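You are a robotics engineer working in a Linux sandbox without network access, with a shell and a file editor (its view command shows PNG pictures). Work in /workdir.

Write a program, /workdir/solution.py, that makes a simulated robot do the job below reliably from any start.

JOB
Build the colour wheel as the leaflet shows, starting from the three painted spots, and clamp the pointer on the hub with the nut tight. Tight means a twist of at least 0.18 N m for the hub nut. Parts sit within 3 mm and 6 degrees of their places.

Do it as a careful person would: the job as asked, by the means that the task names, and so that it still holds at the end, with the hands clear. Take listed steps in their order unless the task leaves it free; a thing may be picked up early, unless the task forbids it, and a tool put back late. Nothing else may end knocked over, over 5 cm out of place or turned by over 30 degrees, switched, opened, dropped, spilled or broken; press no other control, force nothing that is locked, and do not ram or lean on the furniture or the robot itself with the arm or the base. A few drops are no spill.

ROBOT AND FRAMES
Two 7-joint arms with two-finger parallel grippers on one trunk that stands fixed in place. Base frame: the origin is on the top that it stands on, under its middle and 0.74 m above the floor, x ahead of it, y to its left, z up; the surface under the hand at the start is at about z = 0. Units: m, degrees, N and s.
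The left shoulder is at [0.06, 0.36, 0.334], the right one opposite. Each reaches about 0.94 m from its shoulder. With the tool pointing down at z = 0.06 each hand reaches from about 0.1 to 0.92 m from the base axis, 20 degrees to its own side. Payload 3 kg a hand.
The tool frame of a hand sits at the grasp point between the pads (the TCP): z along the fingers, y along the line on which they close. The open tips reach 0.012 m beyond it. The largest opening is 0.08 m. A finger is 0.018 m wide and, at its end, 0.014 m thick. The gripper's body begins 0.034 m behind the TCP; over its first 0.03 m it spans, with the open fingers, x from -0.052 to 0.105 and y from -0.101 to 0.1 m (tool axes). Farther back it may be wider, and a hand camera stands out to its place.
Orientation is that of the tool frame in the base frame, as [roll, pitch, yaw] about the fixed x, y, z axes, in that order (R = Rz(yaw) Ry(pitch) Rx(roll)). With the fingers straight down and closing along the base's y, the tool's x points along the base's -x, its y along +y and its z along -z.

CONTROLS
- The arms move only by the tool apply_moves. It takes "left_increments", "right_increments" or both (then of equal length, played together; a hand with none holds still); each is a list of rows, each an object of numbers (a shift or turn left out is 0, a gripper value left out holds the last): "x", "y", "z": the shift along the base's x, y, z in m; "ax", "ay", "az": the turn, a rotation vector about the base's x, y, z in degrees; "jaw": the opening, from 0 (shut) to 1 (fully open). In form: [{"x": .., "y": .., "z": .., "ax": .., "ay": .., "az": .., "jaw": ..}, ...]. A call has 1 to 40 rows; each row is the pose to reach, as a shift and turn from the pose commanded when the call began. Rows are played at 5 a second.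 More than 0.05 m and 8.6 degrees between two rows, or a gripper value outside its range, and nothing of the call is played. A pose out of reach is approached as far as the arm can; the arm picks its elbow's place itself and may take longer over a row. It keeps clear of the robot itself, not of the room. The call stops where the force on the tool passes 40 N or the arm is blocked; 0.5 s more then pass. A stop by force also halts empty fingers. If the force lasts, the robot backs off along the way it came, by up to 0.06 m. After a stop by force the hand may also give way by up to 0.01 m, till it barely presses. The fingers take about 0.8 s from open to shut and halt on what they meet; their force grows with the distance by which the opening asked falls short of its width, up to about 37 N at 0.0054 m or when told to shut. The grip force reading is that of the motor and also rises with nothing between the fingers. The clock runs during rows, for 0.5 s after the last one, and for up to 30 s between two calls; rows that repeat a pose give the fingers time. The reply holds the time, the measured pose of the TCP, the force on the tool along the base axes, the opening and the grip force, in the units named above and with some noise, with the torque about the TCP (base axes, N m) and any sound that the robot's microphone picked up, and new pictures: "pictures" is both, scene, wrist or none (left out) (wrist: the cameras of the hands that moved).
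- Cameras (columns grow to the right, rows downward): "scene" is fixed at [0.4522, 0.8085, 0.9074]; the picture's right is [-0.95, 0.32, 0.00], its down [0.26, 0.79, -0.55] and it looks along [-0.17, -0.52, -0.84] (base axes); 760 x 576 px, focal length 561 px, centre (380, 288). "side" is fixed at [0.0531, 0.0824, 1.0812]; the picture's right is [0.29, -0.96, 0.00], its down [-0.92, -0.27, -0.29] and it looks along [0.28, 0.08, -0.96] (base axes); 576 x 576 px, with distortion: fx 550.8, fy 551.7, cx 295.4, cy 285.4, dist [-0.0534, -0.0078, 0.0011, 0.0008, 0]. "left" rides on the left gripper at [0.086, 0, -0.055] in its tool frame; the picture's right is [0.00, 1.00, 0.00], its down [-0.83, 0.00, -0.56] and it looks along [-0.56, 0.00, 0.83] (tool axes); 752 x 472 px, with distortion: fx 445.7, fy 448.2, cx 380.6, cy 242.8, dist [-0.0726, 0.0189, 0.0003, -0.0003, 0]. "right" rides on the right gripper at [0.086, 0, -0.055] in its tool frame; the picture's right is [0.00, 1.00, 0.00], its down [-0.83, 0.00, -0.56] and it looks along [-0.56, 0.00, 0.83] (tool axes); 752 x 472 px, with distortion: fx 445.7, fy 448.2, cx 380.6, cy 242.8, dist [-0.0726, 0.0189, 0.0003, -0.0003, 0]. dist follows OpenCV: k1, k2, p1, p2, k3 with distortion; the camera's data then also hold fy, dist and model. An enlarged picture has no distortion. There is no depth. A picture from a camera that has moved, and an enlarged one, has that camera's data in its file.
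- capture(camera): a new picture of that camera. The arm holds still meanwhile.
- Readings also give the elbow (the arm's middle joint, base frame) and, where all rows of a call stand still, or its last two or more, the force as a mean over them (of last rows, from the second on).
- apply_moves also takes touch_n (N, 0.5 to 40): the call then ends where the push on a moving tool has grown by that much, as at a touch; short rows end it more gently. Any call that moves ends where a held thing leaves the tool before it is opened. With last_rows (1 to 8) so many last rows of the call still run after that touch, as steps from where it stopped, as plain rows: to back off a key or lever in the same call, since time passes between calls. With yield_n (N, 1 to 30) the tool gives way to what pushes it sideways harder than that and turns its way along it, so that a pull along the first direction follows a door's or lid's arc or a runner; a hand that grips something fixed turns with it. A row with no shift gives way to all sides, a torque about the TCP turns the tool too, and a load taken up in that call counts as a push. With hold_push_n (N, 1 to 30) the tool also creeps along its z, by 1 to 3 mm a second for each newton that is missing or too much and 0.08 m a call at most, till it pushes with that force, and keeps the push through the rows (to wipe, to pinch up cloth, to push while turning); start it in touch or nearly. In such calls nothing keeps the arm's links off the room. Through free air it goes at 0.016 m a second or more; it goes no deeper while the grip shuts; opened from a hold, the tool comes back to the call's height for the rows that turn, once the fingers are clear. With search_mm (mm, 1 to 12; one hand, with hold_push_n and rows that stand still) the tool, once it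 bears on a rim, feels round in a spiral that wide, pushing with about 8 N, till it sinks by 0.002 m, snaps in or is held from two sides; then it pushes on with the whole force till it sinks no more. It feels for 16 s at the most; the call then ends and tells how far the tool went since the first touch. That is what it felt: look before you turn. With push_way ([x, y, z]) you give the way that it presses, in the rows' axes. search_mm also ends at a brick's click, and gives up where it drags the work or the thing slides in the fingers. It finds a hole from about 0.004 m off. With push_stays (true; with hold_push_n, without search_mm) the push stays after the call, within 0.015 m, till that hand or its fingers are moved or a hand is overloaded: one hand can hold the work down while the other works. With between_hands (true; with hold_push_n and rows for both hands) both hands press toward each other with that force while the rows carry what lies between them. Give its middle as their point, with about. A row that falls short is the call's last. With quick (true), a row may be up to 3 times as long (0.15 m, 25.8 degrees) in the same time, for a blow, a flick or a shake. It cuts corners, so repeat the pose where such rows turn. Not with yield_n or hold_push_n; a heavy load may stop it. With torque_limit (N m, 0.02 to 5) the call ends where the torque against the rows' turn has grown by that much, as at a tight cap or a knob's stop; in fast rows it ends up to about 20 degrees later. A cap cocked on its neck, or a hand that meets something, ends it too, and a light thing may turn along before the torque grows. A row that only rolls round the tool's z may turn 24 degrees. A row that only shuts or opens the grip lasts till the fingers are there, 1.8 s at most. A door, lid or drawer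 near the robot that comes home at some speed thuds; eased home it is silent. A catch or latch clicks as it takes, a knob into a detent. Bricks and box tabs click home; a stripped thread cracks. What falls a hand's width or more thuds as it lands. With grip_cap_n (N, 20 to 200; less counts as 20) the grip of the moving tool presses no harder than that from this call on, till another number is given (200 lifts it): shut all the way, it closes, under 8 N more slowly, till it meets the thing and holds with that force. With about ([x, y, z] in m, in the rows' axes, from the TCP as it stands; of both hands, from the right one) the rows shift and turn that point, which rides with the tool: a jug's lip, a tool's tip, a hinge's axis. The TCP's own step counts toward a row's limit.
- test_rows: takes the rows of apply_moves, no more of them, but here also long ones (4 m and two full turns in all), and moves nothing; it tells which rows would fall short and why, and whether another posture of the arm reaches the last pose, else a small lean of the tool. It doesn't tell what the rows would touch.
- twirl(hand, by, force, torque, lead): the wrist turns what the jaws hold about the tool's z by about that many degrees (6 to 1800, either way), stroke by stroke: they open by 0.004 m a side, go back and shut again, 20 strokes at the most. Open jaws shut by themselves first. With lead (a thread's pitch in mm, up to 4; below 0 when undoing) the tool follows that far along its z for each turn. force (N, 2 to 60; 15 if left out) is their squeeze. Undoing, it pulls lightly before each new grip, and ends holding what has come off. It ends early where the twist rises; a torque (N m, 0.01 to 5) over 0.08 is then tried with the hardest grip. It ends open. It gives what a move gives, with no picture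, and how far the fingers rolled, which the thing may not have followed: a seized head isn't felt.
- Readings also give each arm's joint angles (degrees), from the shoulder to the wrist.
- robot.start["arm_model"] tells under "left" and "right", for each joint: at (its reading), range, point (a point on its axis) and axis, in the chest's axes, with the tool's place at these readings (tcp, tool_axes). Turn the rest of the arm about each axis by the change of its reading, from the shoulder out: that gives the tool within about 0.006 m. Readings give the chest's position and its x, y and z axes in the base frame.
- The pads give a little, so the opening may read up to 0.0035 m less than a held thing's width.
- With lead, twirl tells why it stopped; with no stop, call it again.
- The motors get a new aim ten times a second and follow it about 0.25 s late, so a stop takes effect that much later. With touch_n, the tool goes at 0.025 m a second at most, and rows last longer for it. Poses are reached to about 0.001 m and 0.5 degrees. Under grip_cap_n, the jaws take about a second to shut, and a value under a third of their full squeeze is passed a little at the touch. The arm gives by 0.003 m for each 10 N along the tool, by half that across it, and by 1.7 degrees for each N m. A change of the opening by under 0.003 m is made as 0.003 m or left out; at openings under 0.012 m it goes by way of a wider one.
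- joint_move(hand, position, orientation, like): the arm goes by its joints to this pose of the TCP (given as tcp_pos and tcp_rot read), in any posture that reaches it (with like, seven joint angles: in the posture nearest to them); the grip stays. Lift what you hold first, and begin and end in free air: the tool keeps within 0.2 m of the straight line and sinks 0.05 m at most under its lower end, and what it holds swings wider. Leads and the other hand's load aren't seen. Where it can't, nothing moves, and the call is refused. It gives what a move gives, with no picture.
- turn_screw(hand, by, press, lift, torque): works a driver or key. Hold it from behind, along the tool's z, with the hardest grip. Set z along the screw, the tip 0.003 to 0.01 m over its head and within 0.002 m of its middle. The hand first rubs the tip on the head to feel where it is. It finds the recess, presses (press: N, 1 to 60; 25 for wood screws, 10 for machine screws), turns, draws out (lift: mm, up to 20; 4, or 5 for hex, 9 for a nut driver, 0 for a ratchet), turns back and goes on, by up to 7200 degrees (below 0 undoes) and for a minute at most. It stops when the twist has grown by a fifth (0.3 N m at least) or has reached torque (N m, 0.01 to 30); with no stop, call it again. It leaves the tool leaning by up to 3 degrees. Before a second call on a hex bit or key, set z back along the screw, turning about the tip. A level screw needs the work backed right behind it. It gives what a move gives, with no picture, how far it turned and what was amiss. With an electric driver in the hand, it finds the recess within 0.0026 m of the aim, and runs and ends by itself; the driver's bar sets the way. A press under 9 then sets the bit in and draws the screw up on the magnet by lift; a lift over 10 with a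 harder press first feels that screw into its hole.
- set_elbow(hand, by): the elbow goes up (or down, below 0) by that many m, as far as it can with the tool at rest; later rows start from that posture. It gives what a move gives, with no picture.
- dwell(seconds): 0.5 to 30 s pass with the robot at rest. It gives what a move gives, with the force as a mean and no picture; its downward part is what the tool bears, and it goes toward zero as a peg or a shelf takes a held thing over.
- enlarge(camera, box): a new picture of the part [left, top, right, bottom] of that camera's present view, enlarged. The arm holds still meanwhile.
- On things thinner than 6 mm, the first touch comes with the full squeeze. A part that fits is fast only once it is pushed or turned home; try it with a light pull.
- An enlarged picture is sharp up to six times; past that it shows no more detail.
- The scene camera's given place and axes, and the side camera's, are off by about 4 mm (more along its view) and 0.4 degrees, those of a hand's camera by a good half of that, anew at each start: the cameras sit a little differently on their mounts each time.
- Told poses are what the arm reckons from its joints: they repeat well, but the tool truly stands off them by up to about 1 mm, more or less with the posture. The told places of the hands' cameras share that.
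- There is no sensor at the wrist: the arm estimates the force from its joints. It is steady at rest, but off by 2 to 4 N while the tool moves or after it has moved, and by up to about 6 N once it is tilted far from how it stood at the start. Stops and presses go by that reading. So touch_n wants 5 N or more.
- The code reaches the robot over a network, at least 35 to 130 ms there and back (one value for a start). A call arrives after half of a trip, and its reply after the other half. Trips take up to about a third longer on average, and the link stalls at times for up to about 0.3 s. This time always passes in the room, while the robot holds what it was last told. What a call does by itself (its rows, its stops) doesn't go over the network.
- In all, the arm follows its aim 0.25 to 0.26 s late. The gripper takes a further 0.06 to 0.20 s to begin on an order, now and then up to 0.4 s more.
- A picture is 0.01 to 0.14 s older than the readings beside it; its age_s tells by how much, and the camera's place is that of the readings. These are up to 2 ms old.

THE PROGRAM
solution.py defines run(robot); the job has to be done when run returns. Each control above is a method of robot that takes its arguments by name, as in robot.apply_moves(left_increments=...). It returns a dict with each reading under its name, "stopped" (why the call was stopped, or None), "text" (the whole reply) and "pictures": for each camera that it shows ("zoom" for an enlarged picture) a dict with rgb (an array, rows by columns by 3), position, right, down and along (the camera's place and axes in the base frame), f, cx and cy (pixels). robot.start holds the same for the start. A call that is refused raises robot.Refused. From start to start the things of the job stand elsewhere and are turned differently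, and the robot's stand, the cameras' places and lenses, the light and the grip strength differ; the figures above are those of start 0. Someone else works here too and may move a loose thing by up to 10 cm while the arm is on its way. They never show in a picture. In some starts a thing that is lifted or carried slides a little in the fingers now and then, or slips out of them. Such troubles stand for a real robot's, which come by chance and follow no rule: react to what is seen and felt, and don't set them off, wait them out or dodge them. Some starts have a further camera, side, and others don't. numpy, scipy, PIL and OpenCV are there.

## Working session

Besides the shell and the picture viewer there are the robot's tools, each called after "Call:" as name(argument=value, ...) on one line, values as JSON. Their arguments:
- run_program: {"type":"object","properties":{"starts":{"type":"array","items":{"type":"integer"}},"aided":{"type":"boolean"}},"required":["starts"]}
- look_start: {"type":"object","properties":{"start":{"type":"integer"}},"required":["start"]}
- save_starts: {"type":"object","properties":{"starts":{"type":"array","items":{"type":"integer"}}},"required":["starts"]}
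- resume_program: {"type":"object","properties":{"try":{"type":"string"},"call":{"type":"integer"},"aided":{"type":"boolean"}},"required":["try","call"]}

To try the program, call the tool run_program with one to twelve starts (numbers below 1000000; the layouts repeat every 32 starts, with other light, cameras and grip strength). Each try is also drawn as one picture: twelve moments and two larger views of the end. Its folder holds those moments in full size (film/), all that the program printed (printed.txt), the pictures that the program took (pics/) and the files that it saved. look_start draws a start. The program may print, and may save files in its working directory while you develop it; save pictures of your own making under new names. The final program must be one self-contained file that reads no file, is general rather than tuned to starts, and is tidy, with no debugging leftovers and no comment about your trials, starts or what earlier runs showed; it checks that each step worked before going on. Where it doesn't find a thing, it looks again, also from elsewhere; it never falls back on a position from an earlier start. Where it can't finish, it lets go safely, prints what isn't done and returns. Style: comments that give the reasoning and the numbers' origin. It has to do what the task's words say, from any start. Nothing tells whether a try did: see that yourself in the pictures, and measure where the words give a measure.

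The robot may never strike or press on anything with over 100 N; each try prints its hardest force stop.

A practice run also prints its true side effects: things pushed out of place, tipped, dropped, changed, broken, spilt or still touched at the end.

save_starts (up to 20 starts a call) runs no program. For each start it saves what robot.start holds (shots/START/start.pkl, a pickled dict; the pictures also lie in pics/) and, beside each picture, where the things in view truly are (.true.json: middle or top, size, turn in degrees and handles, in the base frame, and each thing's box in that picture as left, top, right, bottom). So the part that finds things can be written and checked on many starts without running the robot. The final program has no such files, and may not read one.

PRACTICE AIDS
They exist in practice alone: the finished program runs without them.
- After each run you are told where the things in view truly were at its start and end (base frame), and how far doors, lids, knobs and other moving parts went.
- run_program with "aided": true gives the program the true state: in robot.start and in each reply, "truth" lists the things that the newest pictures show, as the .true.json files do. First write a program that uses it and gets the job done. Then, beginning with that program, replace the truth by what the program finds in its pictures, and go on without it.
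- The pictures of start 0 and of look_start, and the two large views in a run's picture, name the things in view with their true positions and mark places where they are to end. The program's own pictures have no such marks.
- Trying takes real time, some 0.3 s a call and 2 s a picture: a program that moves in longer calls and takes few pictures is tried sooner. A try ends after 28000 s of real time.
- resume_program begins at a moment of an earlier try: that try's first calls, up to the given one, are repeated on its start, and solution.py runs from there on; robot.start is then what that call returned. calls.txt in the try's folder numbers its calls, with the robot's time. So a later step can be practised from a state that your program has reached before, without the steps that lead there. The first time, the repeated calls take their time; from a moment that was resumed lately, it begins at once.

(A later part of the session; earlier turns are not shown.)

View /workdir/view/m0.png

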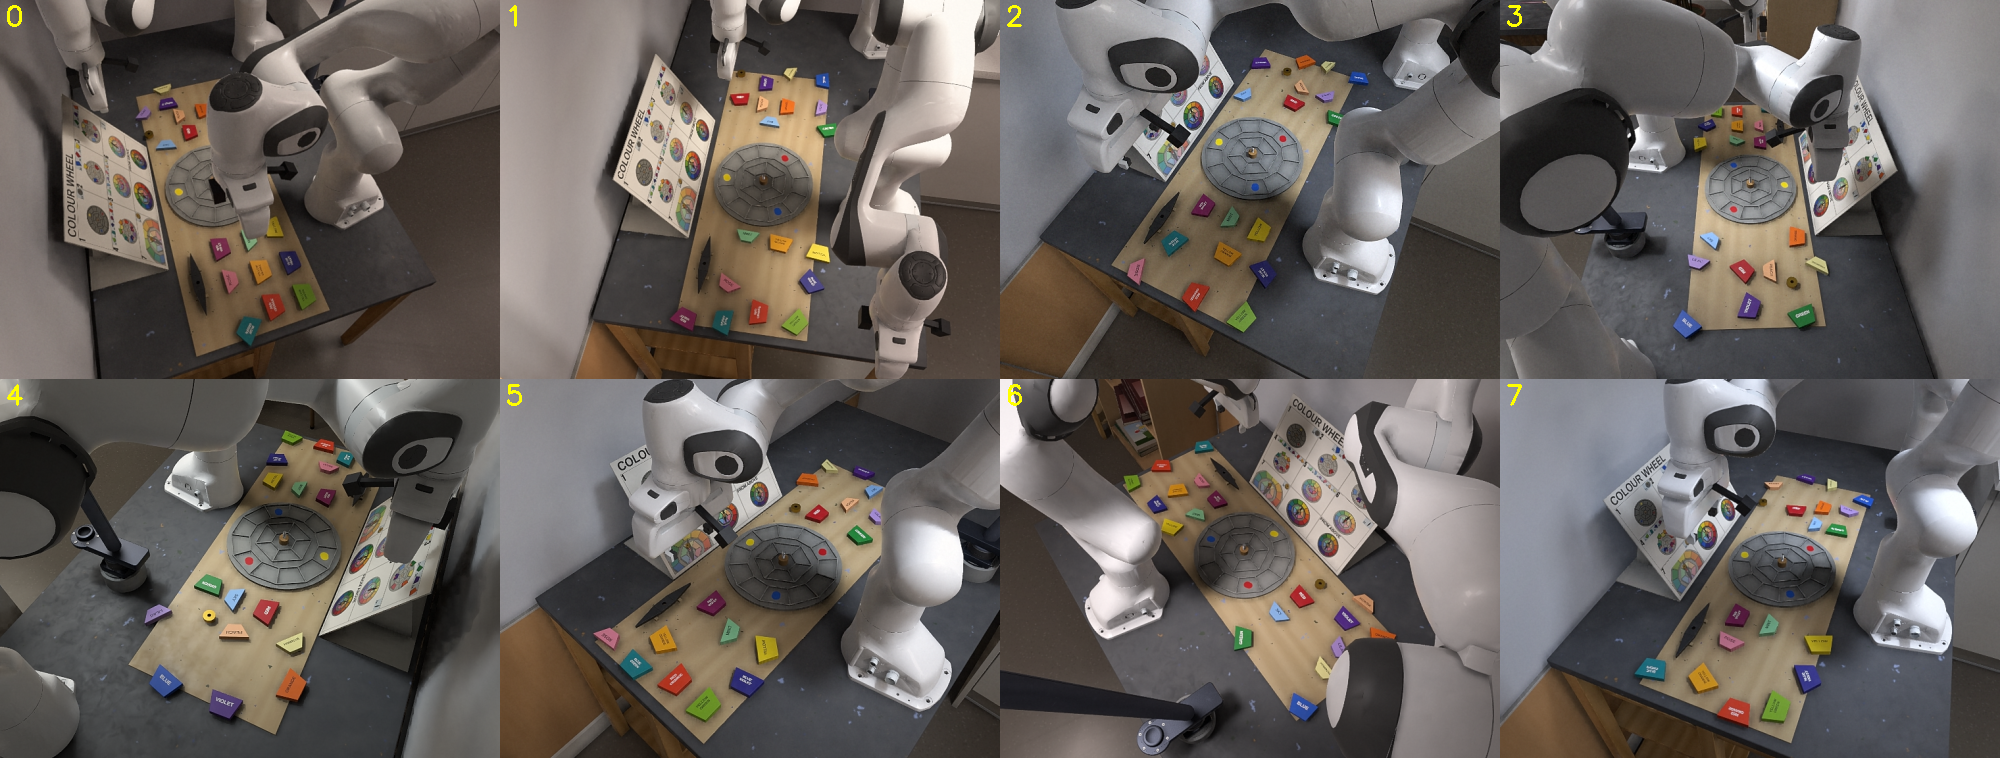

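View /workdir/view/m1.png

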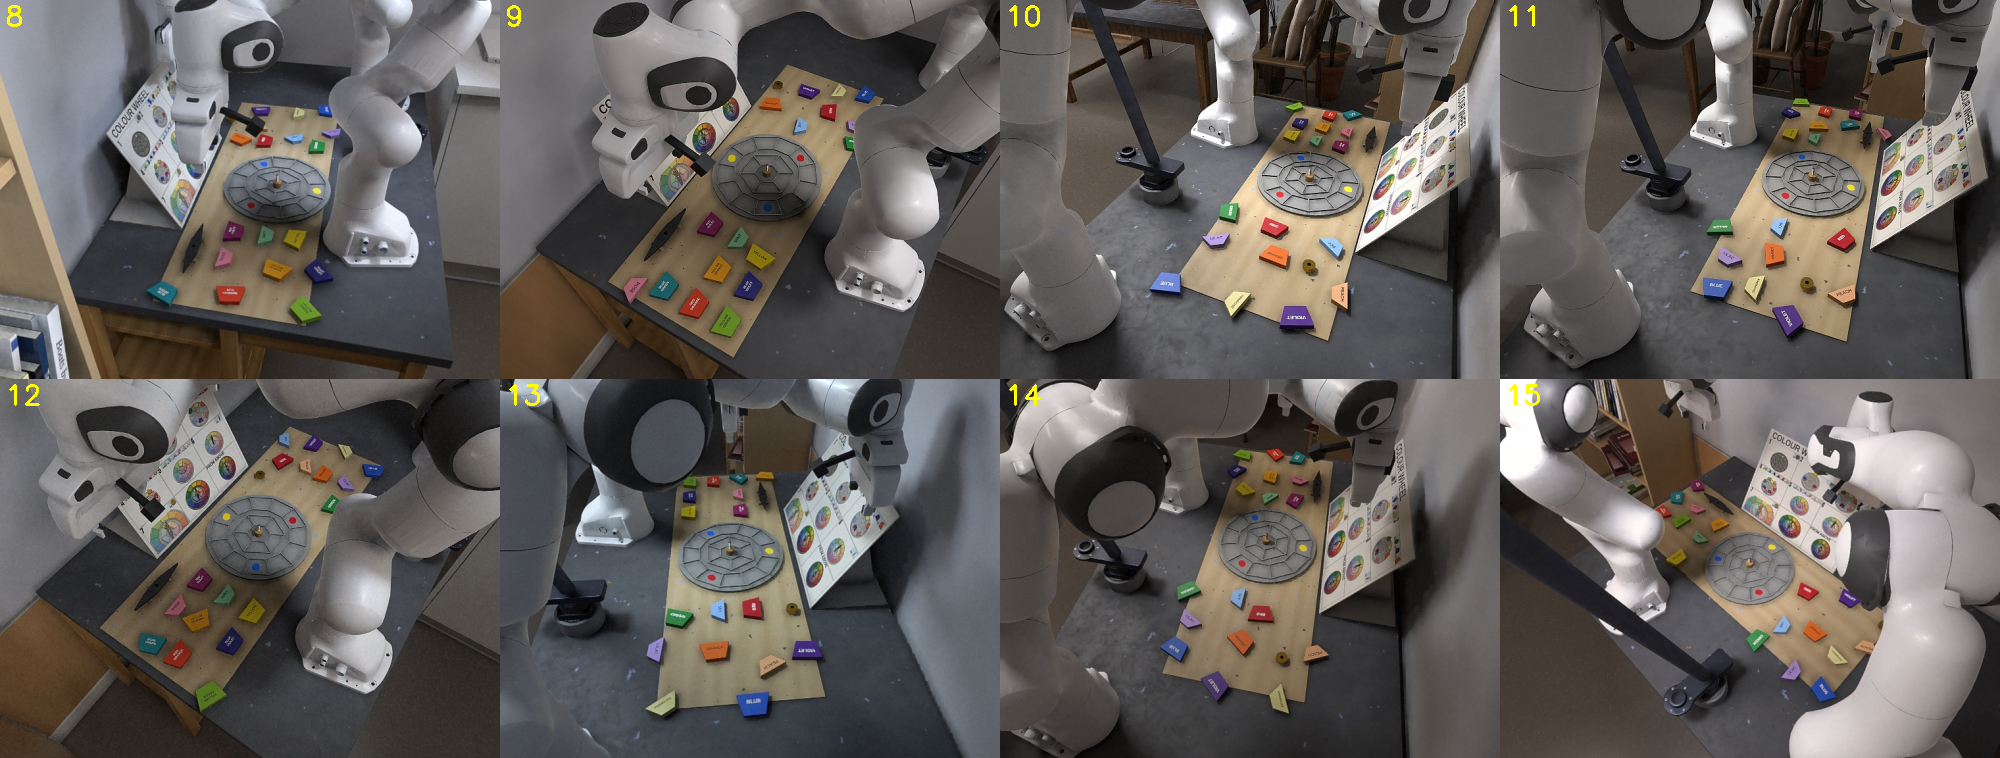

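View /workdir/view/m2.png

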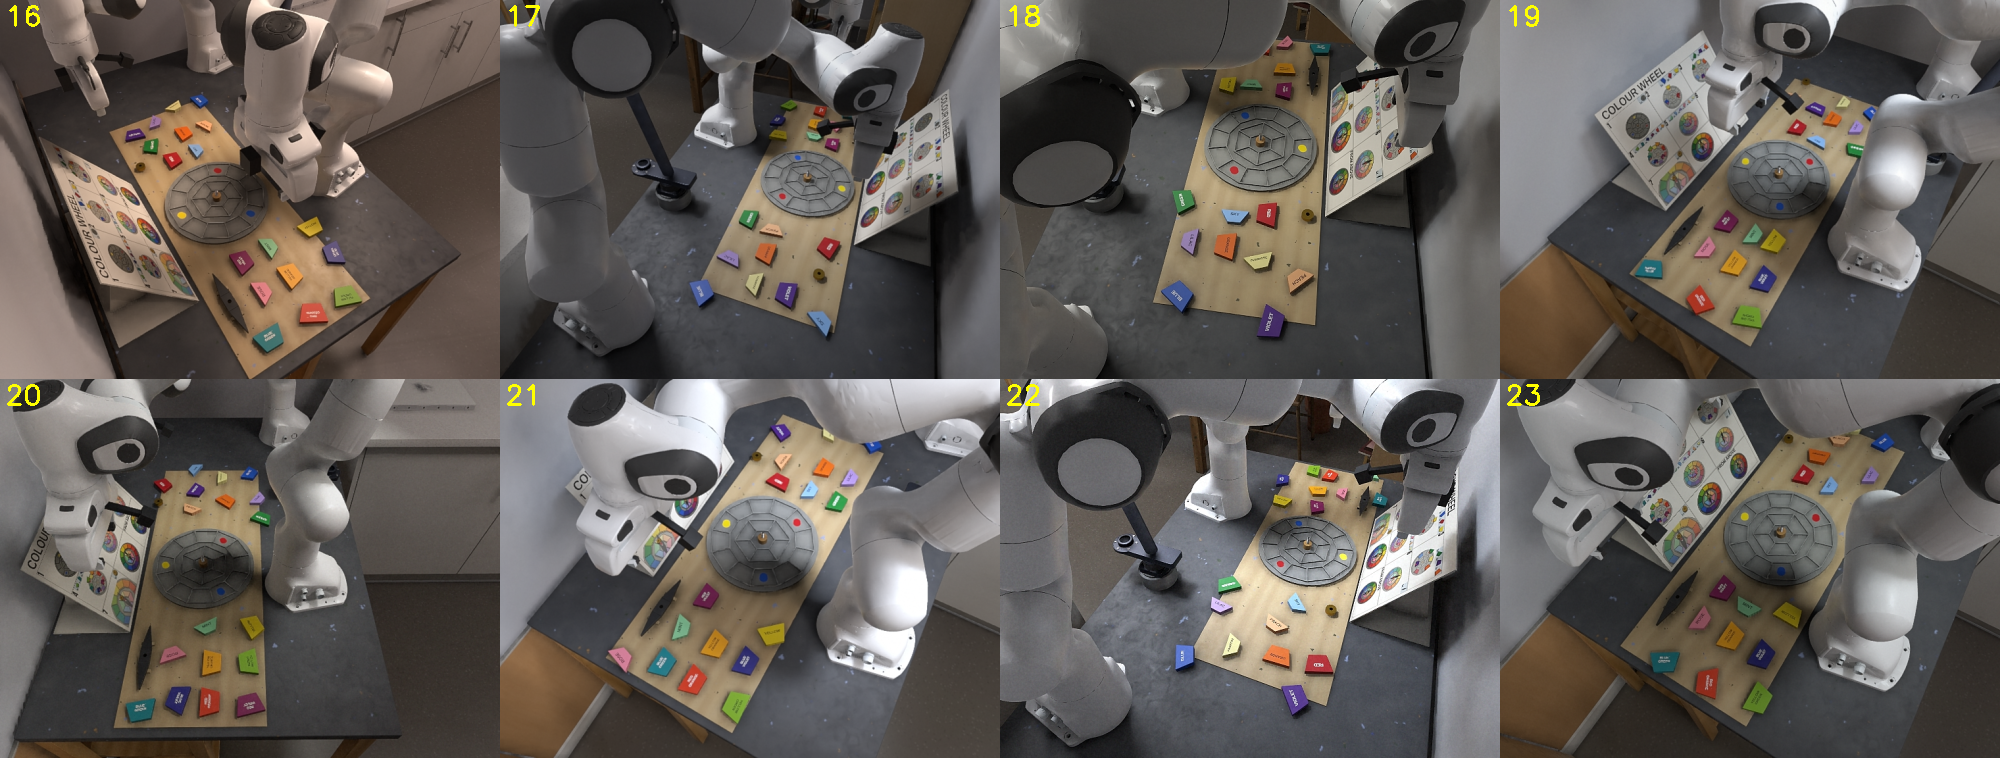

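View /workdir/view/m3.png

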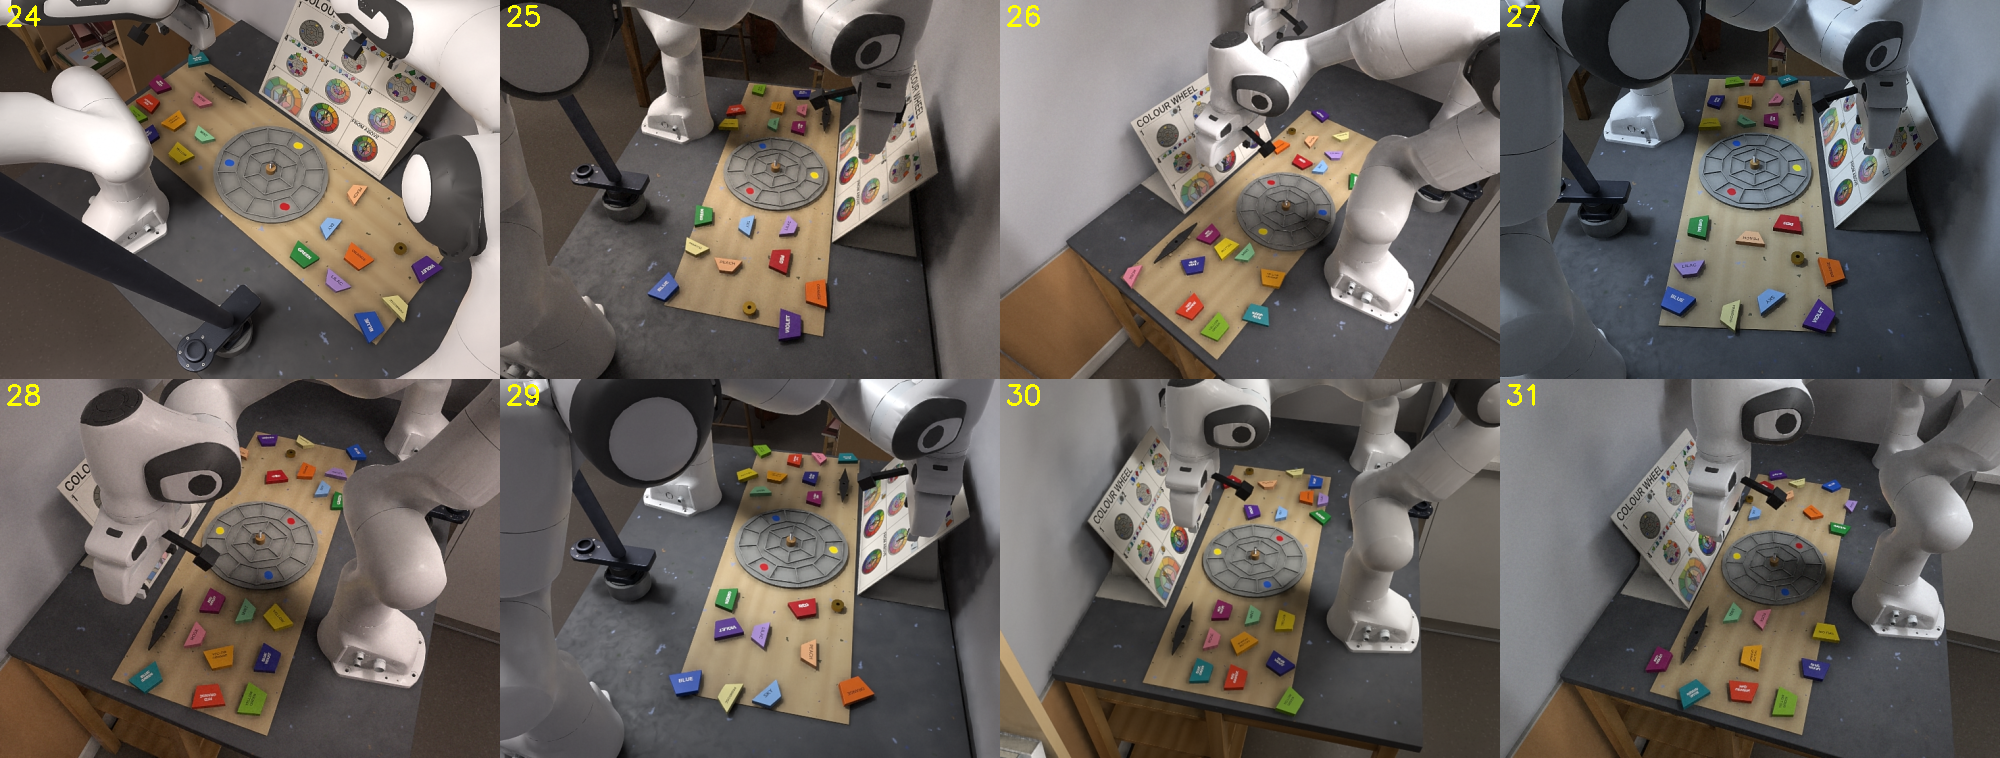

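```bash
cd /workdir; cat > solution.py <<'E'
import numpy as np, pickle
from scipy.spatial.transform import Rotation as Rot

class Arm:
    def __init__(s, robot, hand):
        s.r, s.h = robot, hand
        s.p = np.array(robot.start[hand+'_tcp_pos'], float)
        s.R = Rot.from_euler('xyz', robot.start[hand+'_tcp_rot'], degrees=True)
    def go(s, p, yaw=None, R=None, jaw=None, pictures=None, **kw):
        if R is None:
            R = s.R if yaw is None else Rot.from_euler('xyz', [180, 0, 180+yaw], degrees=True)
        d = np.array(p) - s.p
        rv = (R * s.R.inv()).as_rotvec(degrees=True)
        n = int(max(1, np.ceil(np.linalg.norm(d)/0.04), np.ceil(np.linalg.norm(rv)/8)))
        rows = []
        for i in list(range(1, n+1))+[n]:
            f = i/n
            row = dict(zip(['x','y','z','ax','ay','az'], map(float, list(d*f)+list(rv*f))))
            if jaw is not None: row['jaw'] = jaw
            rows.append(row)
        if pictures: kw['pictures'] = pictures
        o = s.r.apply_moves(**{s.h+'_increments': rows}, **kw)
        s.p, s.R = np.array(p, float), R
        print(s.h, p, o['stopped'], o[s.h+'_tcp_pos'], o[s.h+'_tcp_rot'], o['clock'])
        return o

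def run(robot):
    L, R = Arm(robot, 'left'), Arm(robot, 'right')
    R.go([0.40, -0.15, 0.3])
    def tilt(t, yaw=0):
        return Rot.from_euler('z', yaw, degrees=True)*Rot.from_euler('y', t, degrees=True)*Rot.from_euler('xyz', [180, 0, 180], degrees=True)
    o = L.go([0.45, 0.2, 0.30], R=tilt(-10), pictures='both')
    print(o['text'])
    print([k for k in o])
    for box in ([0,0,376,236],[376,0,752,236],[0,200,376,436],[376,200,752,436]):
        o = robot.enlarge(camera='left', box=box)
    print(o['text'], {k:v for k,v in o['pictures']['zoom'].items() if k!='rgb'}, o['pictures']['zoom']['rgb'].shape)
    o = L.go([0.40, 0.2, 0.25], R=tilt(0), pictures='wrist')
    o = L.go([0.355, 0.2, 0.10], R=tilt(0), pictures='wrist')
    robot.enlarge(camera='left', box=[280,150,480,400])
    o = L.go([0.45, 0.48, 0.25], R=tilt(0))
    o = L.go([0.46, 0.48, 0.08], R=tilt(0), pictures='wrist')
    o = L.go([0.46, 0.48, 0.25], R=tilt(0))
    o = R.go([0.46, -0.06, 0.06], R=tilt(0), pictures='wrist')
    o = R.go([0.40, -0.15, 0.3])
E
```

```text
(no output)
```

Call:
run_program(starts=[0], aided=true)

```text
start 0: the program ran to its end; ended at 18 s after 14 calls; force stops 0; side effects: none; picture: runs/004_start0/film.png
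truly, at the start (base frame, m): colour wheel disc middle [0.355, 0.2, 0.028], turned -90.0 degrees; primrose tint tile middle [0.423, -0.235, 0.011], turned -173.0 degrees; peach tint tile middle [0.395, -0.097, 0.011], turned -90.0 degrees; rose tint tile middle [0.395, 0.497, 0.011], turned -90.0 degrees; lilac tint tile middle [0.504, -0.14, 0.011], turned -131.0 degrees; sky tint tile middle [0.462, 0.014, 0.011], turned -12.0 degrees; mint tint tile middle [0.315, 0.405, 0.011], turned -90.0 degrees; yellow hue tile middle [0.247, 0.394, 0.011], turned 87.0 degrees; yellow orange hue tile middle [0.315, 0.497, 0.011], turned -90.0 degrees; orange hue tile middle [0.315, -0.097, 0.011], turned -90.0 degrees; red orange hue tile middle [0.315, 0.589, 0.011], turned -90.0 degrees; red hue tile middle [0.378, -0.016, 0.011], turned -92.0 degrees; red violet hue tile middle [0.395, 0.405, 0.011], turned -90.0 degrees; violet hue tile middle [0.422, -0.165, 0.011], turned -2.0 degrees; blue violet hue tile middle [0.235, 0.497, 0.011], turned -90.0 degrees; blue hue tile middle [0.208, -0.161, 0.011], turned -134.0 degrees
truly, at the end (base frame, m): colour wheel disc middle [0.355, 0.2, 0.028], turned -90.0 degrees; primrose tint tile middle [0.423, -0.235, 0.011], turned -173.0 degrees; peach tint tile middle [0.395, -0.097, 0.011], turned -90.0 degrees; rose tint tile middle [0.395, 0.497, 0.011], turned -90.0 degrees; lilac tint tile middle [0.504, -0.14, 0.011], turned -131.0 degrees; sky tint tile middle [0.462, 0.014, 0.011], turned -12.0 degrees; mint tint tile middle [0.315, 0.405, 0.011], turned -90.0 degrees; yellow hue tile middle [0.247, 0.394, 0.011], turned 87.0 degrees; yellow orange hue tile middle [0.315, 0.497, 0.011], turned -90.0 degrees;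 orange hue tile middle [0.315, -0.097, 0.011], turned -90.0 degrees; red orange hue tile middle [0.315, 0.589, 0.011], turned -90.0 degrees; red hue tile middle [0.378, -0.016, 0.011], turned -92.0 degrees; red violet hue tile middle [0.395, 0.405, 0.011], turned -90.0 degrees; violet hue tile middle [0.422, -0.165, 0.011], turned -2.0 degrees; blue violet hue tile middle [0.235, 0.497, 0.011], turned -90.0 degrees; blue hue tile middle [0.208, -0.161, 0.011], turned -134.0 degrees
right [0.4, -0.15, 0.3] None [0.3995, -0.1496, 0.2995] [179.9, 0.0, -180.0] 2.2
left [0.45, 0.2, 0.3] None [0.4494, 0.2002, 0.2998] [179.9, 10.0, -179.7] 4.4
clock: 4.4
left_tcp_pos: [0.4494, 0.2002, 0.2998]
left_tcp_rot: [179.9, 10.0, -179.7]
left_contact_force: [-1.0, 1.5, 1.6]
left_ft_torque: [-0.18, 0.0, 0.05]
left_opening: 0.0801
left_grip_force: 0.2
left_joint angles: [21.3, -24.3, 2.1, 151.4, -4.6, 43.9, 26.6]
left_elbow: [0.008, 0.3771, 0.6559]
right_tcp_pos: [0.3997, -0.1495, 0.2995]
right_tcp_rot: [-180.0, 0.0, -180.0]
right_contact_force: [0.8, 0.6, -0.3]
right_ft_torque: [0.02, 0.15, -0.08]
right_opening: 0.0801
right_grip_force: 0.0
right_joint angles: [28.8, -23.7, 2.9, 148.2, 1.4, 55.5, 30.6]
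right_elbow: [0.0131, -0.3812, 0.6569]
left joints allow a turn about the tool's z of: [280.0, -130.0]
chest position: [0.0001, 0.0001, 0.334]
chest axes: [[1.0, -0.0001, 0.0], [0.0001, 1.0, 0.0], [0.0, 0.0, 1.0]]
['stopped', 'text', 'clock', 'left_tcp_pos', 'left_tcp_rot', 'left_contact_force', 'left_ft_torque', 'left_opening', 'left_grip_force', 'left_joint angles', 'left_elbow', 'right_tcp_pos', 'right_tcp_rot', 'right_contact_force', 'right_ft_torque', 'right_opening', 'right_grip_force', 'right_joint angles', 'right_elbow', "left joints allow a turn about the tool's z of", 'chest position', 'chest axes', 'truth', 'pictures']
1.89 times; it has an f, cx and cy of its own {'position': array([0.3565, 0.1989, 0.3386]), 'right': array([-3.8e-03,  1.0e+00,  9.0e-04]), 'down': array([0.7157, 0.002 , 0.6984]), 'along': array([ 0.6983,  0.0033, -0.7157]), 'f': 844.0, 'cx': 8.7, 'cy': 86.0, 'age_s': 0.1} (472, 752, 3)
left [0.4, 0.2, 0.25] None [0.3998, 0.2, 0.2498] [179.9, 0.0, 179.9] 5.9
left [0.355, 0.2, 0.1] None [0.3548, 0.1999, 0.0996] [179.9, 0.1, 179.9] 7.5
left [0.45, 0.48, 0.25] None [0.4495, 0.4801, 0.2498] [-180.0, 0.0, 179.9] 10.2
left [0.46, 0.48, 0.08] None [0.4599, 0.4801, 0.0794] [-180.0, 0.0, 179.9] 11.9
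left [0.46, 0.48, 0.25] None [0.4599, 0.4802, 0.2497] [179.9, 0.1, 179.9] 13.7
right [0.46, -0.06, 0.06] None [0.4599, -0.0598, 0.0598] [-180.0, -0.1, -180.0] 15.9
right [0.4, -0.15, 0.3] None [0.4, -0.15, 0.3003] [-180.0, 0.0, 179.9] 18.1
```

```bash
cd /workdir; ls runs/004_start0 runs/004_start0/pics; cat runs/004_start0/calls.txt | cut -c1-200; cat > dev/tile.py <<'E'
import sys, numpy as np, cv2
# usage: tile.py out cols scale files...
out, cols, sc = sys.argv[1], int(sys.argv[2]), float(sys.argv[3])
ims=[cv2.imread(f) for f in sys.argv[4:]]
ims=[cv2.resize(i,None,fx=sc,fy=sc,interpolation=cv2.INTER_AREA if sc<1 else cv2.INTER_CUBIC) for i in ims]
h=max(i.shape[0] for i in ims); w=max(i.shape[1] for i in ims)
rows=(len(ims)+cols-1)//cols
M=np.zeros((rows*h,cols*w,3),np.uint8)
for k,i in enumerate(ims):
    M[k//cols*h:k//cols*h+i.shape[0],k%cols*w:k%cols*w+i.shape[1]]=i
    cv2.putText(M,sys.argv[4+k].split('/')[-1][:-4],(k%cols*w+3,k//cols*h+14),0,0.5,(0,255,255),1)
cv2.imwrite(out,M)
E
```

```text
runs/004_start0:
calls.txt
film
film.png
pics
printed.txt
solution.py

runs/004_start0/pics:
000_left.json
000_left.png
000_right.json
000_right.png
000_scene.json
000_scene.png
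000_side.json
000_side.png
002_left.json
002_left.png
002_scene.json
002_scene.png
003_zoom.json
003_zoom.png
004_zoom.json
004_zoom.png
005_zoom.json
005_zoom.png
006_zoom.json
006_zoom.png
007_left.json
007_left.png
008_left.json
008_left.png
009_zoom.json
009_zoom.png
012_left.json
012_left.png
014_right.json
014_right.png
1 2.2 s apply_moves
2 4.4 s apply_moves
3 4.5 s enlarge
4 4.6 s enlarge
5 4.7 s enlarge
6 4.7 s enlarge
7 5.9 s apply_moves
8 7.5 s apply_moves
9 7.6 s enlarge
10 10.2 s apply_moves
11 11.9 s apply_moves
12 13.7 s apply_moves
13 15.9 s apply_moves
14 18.1 s apply_moves
```

```bash
cd /workdir; P=runs/004_start0/pics; python3 dev/tile.py view/a.png 2 1 $P/003_zoom.png $P/004_zoom.png $P/005_zoom.png $P/006_zoom.png; python3 dev/tile.py view/b.png 2 1 $P/002_left.png $P/007_left.png $P/008_left.png $P/009_zoom.png $P/012_left.png $P/014_right.png; python3 -c "
import cv2
im=cv2.imread('view/a.png'); cv2.imwrite('view/a.png',im[::-1,::-1])"
```

```text
(no output)
```

View /workdir/view/a.png

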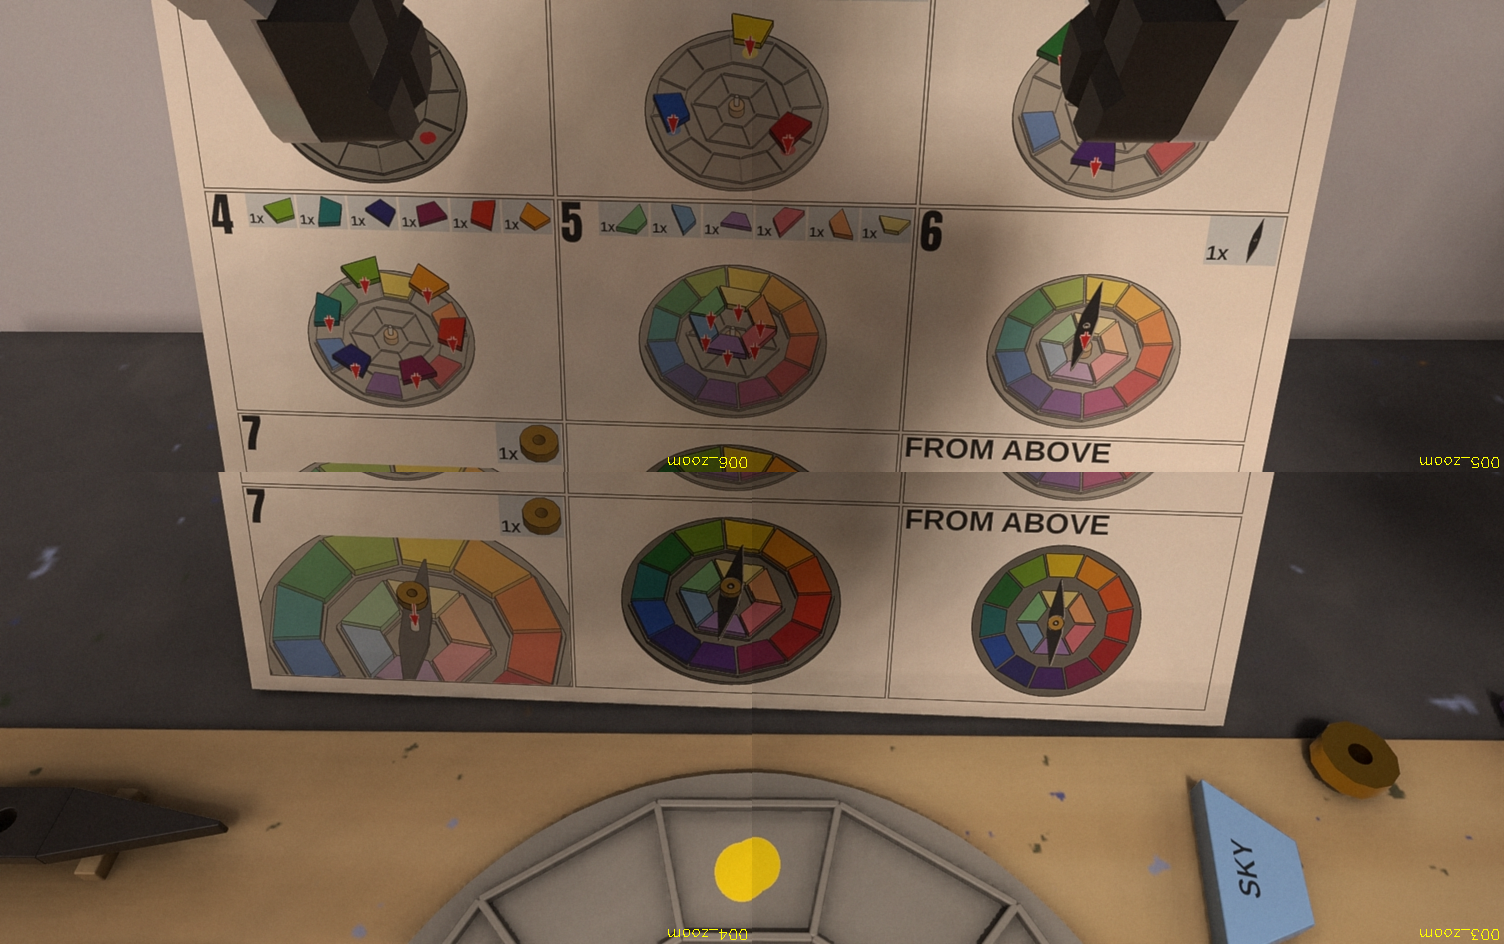

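View /workdir/view/b.png

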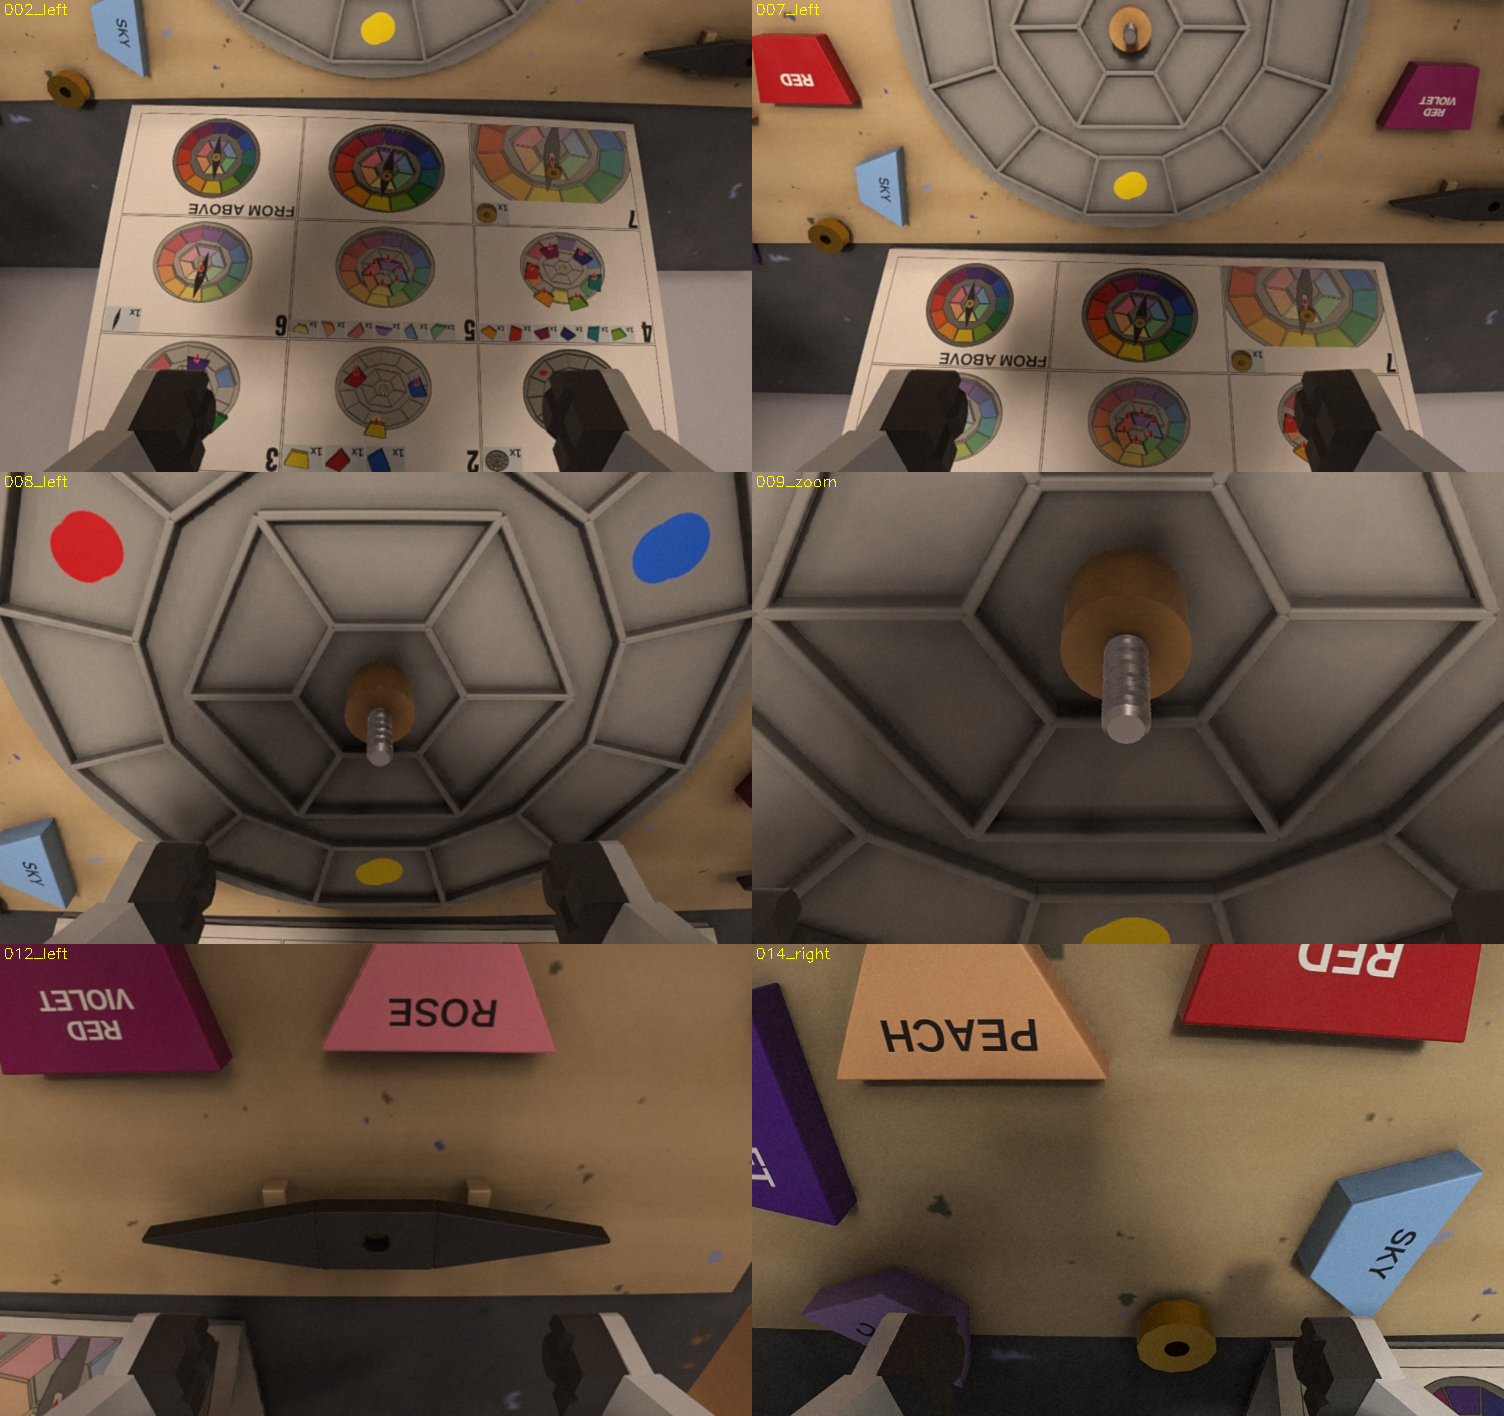

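```bash
cd /workdir; cat > dev/ex.py <<'E'
import numpy as np, pickle
from scipy.spatial.transform import Rotation as Rot

def tilt(t, yaw=0):
    return Rot.from_euler('z', yaw, degrees=True)*Rot.from_euler('y', t, degrees=True)*Rot.from_euler('xyz', [180, 0, 180], degrees=True)
class Arm:
    def __init__(s, robot, hand):
        s.r, s.h = robot, hand
        s.p = np.array(robot.start[hand+'_tcp_pos'], float)
        s.R = Rot.from_euler('xyz', robot.start[hand+'_tcp_rot'], degrees=True)
    def go(s, p, yaw=None, R=None, jaw=None, pictures=None, step=0.04, hold=1, **kw):
        if R is None:
            R = s.R if yaw is None else tilt(0, yaw)
        d = np.array(p) - s.p
        rv = (R * s.R.inv()).as_rotvec(degrees=True)
        n = int(max(1, np.ceil(np.linalg.norm(d)/step), np.ceil(np.linalg.norm(rv)/8)))
        rows = []
        for i in list(range(1, n+1))+[n]*hold:
            f = i/n
            row = dict(zip(['x','y','z','ax','ay','az'], map(float, list(d*f)+list(rv*f))))
            if jaw is not None: row['jaw'] = jaw
            rows.append(row)
        if pictures: kw['pictures'] = pictures
        o = s.r.apply_moves(**{s.h+'_increments': rows}, **kw)
        s.p, s.R = np.array(p, float), R
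        h = s.h
        print(h, np.round(p,4), o['stopped'], o[h+'_tcp_pos'], o[h+'_tcp_rot'], o[h+'_contact_force'], o[h+'_opening'], o[h+'_grip_force'], o[h+'_joint angles'], o['clock'])
        if o['stopped']:
            print(o['text']); s.p = np.array(o[h+'_tcp_pos'])
        return o
E
cat dev/ex.py > solution.py; cat >> solution.py <<'E'
def run(robot):
    L, R = Arm(robot, 'left'), Arm(robot, 'right')
    R.go([0.35, -0.25, 0.3])
    for yaw, z in ((0,0.18),(60,0.18),(120,0.18),(60,0.10),(0,0.10),(-60,0.10),(-120,0.10),(-180,0.14),(-90,0.2),(0,0.25)):
        a = np.radians(yaw)
        back = 0.086 - (z+0.055-0.015)*np.tan(np.radians(30))
        L.go([0.355+back*np.cos(a), 0.2+back*np.sin(a), z], yaw=yaw, pictures='wrist', hold=3)
        if yaw in (0,-180): robot.enlarge(camera='left', box=[276,120,476,320])
    # low views
    L.go([0.355, 0.42, 0.2], R=tilt(-35,-90))
    L.go([0.355, 0.36, 0.10], R=tilt(-35,-90), pictures='wrist', hold=3)
    robot.enlarge(camera='left', box=[276,0,476,150])
    robot.enlarge(camera='left', box=[276,120,476,320])
    L.go([0.355, 0.36, 0.2], R=tilt(-35,-90))
    L.go([0.37, 0.48, 0.2], R=tilt(-35,-90))
    L.go([0.37, 0.48, 0.09], R=tilt(-35,-90), pictures='wrist', hold=3)
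    L.go([0.37, 0.48, 0.2], R=tilt(0,0))
    L.go([0.44, 0.48, 0.12], R=tilt(0,0), pictures='wrist', hold=3)
    L.go([0.47, 0.50, 0.12], R=tilt(0,-90), pictures='wrist', hold=3)
    L.go([0.40, 0.50, 0.3], R=tilt(0,0))
    R.go([0.46, -0.06, 0.10], R=tilt(0,0), pictures='wrist', hold=3)
    robot.enlarge(camera='right', box=[320,220,520,420])
    R.go([0.46, -0.06, 0.10], R=tilt(0,90), pictures='wrist', hold=3)
    R.go([0.48, -0.06, 0.10], R=tilt(-30,90), pictures='wrist', hold=3)
    R.go([0.48, -0.06, 0.25], R=tilt(0,90), pictures='both', hold=3)
    o = robot.test_rows(right_increments=[{'x':0.0,'y':0.0,'z':0.02},{'x':-0.3,'y':0.5,'z':-0.2},{'x':0.8,'y':0.5,'z':0.0}])
    print(o)
E
```

```text
(no output)
```

Call:
run_program(starts=[0])

```text
start 0: the program ran to its end; ended at 62 s after 32 calls; force stops 0; side effects: none; picture: runs/005_start0/film.png
truly, at the start (base frame, m): colour wheel disc middle [0.355, 0.2, 0.028], turned -90.0 degrees; primrose tint tile middle [0.423, -0.235, 0.011], turned -173.0 degrees; peach tint tile middle [0.395, -0.097, 0.011], turned -90.0 degrees; rose tint tile middle [0.395, 0.497, 0.011], turned -90.0 degrees; lilac tint tile middle [0.504, -0.14, 0.011], turned -131.0 degrees; sky tint tile middle [0.462, 0.014, 0.011], turned -12.0 degrees; mint tint tile middle [0.315, 0.405, 0.011], turned -90.0 degrees; yellow hue tile middle [0.247, 0.394, 0.011], turned 87.0 degrees; yellow orange hue tile middle [0.315, 0.497, 0.011], turned -90.0 degrees; orange hue tile middle [0.315, -0.097, 0.011], turned -90.0 degrees; red orange hue tile middle [0.315, 0.589, 0.011], turned -90.0 degrees; red hue tile middle [0.378, -0.016, 0.011], turned -92.0 degrees; red violet hue tile middle [0.395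, 0.405, 0.011], turned -90.0 degrees; violet hue tile middle [0.422, -0.165, 0.011], turned -2.0 degrees; blue violet hue tile middle [0.235, 0.497, 0.011], turned -90.0 degrees; blue hue tile middle [0.208, -0.161, 0.011], turned -134.0 degrees
truly, at the end (base frame, m): colour wheel disc middle [0.355, 0.2, 0.028], turned -90.0 degrees; primrose tint tile middle [0.423, -0.235, 0.011], turned -173.0 degrees; peach tint tile middle [0.395, -0.097, 0.011], turned -90.0 degrees; rose tint tile middle [0.395, 0.497, 0.011], turned -90.0 degrees; lilac tint tile middle [0.504, -0.14, 0.011], turned -131.0 degrees; sky tint tile middle [0.462, 0.014, 0.011], turned -12.0 degrees; mint tint tile middle [0.315, 0.405, 0.011], turned -90.0 degrees; yellow hue tile middle [0.247, 0.394, 0.011], turned 87.0 degrees; yellow orange hue tile middle [0.315, 0.497, 0.011], turned -90.0 degrees; orange hue tile middle [0.315, -0.097, 0.011], turned -90.0 degrees; red orange hue tile middle [0.315, 0.589, 0.011], turned -90.0 degrees; red hue tile middle [0.378, -0.016, 0.011], turned -92.0 degrees; red violet hue tile middle [0.395, 0.405, 0.011], turned -90.0 degrees; violet hue tile middle [0.422, -0.165, 0.011], turned -2.0 degrees; blue violet hue tile middle [0.235, 0.497, 0.011], turned -90.0 degrees; blue hue tile middle [0.208, -0.161, 0.011], turned -134.0 degrees
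, 0.2494] [179.9, -0.1, -179.8] [1.9, 0.0, 1.3] 0.0801 0.1 [-10.9, -70.2, 51.5, 169.1, 49.0, 77.2, -1.9] 32.4
left [0.355 0.42  0.2  ] None [0.2955, 0.2542, 0.2386] [-174.4, 7.8, 158.5] [0.3, -1.3, 1.0] 0.0801 0.2 [-36.6, -98.7, 60.8, 173.8, 71.5, 101.2, -51.0] 34.2
left [0.355 0.36  0.1  ] None [0.2977, 0.2488, 0.231] [-174.4, 7.2, 158.6] [1.7, -1.3, 2.0] 0.0801 0.1 [-36.0, -98.1, 63.1, 173.5, 73.4, 100.7, -50.2] 35.0
left [0.355 0.36  0.2  ] None [0.2969, 0.2493, 0.3308] [-174.4, 7.3, 158.5] [0.9, -1.9, 0.0] 0.0801 0.0 [-34.6, -84.8, 40.8, 163.9, 50.1, 95.9, -44.8] 36.5
left [0.37 0.48 0.2 ] None [0.312, 0.3691, 0.3311] [-174.3, 7.3, 158.5] [0.8, -2.1, 0.8] 0.0801 0.1 [-48.0, -72.6, 31.6, 164.8, 39.2, 87.3, -62.5] 38.1
left [0.37 0.48 0.09] None [0.3123, 0.3692, 0.2528] [-174.5, 7.3, 158.5] [2.2, -1.5, 3.3] 0.0801 0.0 [-46.5, -71.7, 43.0, 173.6, 50.9, 78.3, -65.9] 39.3
left [0.37 0.48 0.2 ] None [0.3125, 0.3687, 0.3624] [153.1, -5.8, -111.6] [1.2, -1.7, -0.3] 0.0801 0.0 [-69.3, -68.1, 52.1, 143.7, 24.7, 108.5, 21.4] 42.5
left [0.44 0.48 0.12] None [0.3824, 0.3693, 0.2826] [153.2, -5.8, -111.8] [0.6, -2.0, 1.9] 0.0801 0.0 [-78.5, -61.7, 68.7, 140.9, 34.8, 97.4, 25.4] 44.2
left [0.47 0.5  0.12] None [0.412, 0.3888, 0.2829] [152.9, -5.9, 158.4] [-0.1, -0.9, 0.9] 0.0801 0.0 [-50.0, -56.9, 59.7, 160.3, 25.1, 51.9, -41.4] 47.8
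left [0.4 0.5 0.3] None [0.342, 0.3885, 0.4631] [153.0, -6.0, -112.0] [2.1, -1.7, -0.7] 0.0801 0.1 [-82.3, -64.2, 48.7, 125.9, 19.0, 117.7, 14.1] 51.0
right [ 0.46 -0.06  0.1 ] None [0.4601, -0.0603, 0.0995] [-180.0, 0.0, -180.0] [1.2, -0.8, -0.5] 0.0801 0.1 [30.0, 16.4, 6.3, 137.4, -4.0, 26.4, 39.7] 53.8
right [ 0.46 -0.06  0.1 ] None [0.4602, -0.0602, 0.1005] [-179.9, -0.1, -90.0] [1.6, 1.1, -0.9] 0.0801 0.0 [16.2, 17.2, 19.2, 137.2, -12.7, 27.0, -44.1] 57.5
right [ 0.48 -0.06  0.1 ] None [0.4802, -0.0599, 0.1004] [180.0, 29.8, -90.3] [-0.6, -0.3, 0.1] 0.0801 0.1 [-25.2, 30.7, 55.4, 142.3, 19.6, 6.6, -85.7] 59.5
right [ 0.48 -0.06  0.25] None [0.4803, -0.0602, 0.2505] [180.0, 0.3, -90.0] [1.0, 1.3, -0.7] 0.0801 0.0 [-10.2, 0.6, 45.6, 131.0, -0.3, 48.4, -54.3] 61.4
{'stopped': None, 'text': 'right hand would fall short: row 2, 3 (row 2: the arm would meet the other arm; short by 0.168 m and 0.0 degrees; no clear posture reaches the last pose from here)', 'right hand would fall short': 'row 2, 3 (row 2: the arm would meet the other arm; short by 0.168 m and 0.0 degrees; no clear posture reaches the last pose from here)', 'pictures': {}}
```

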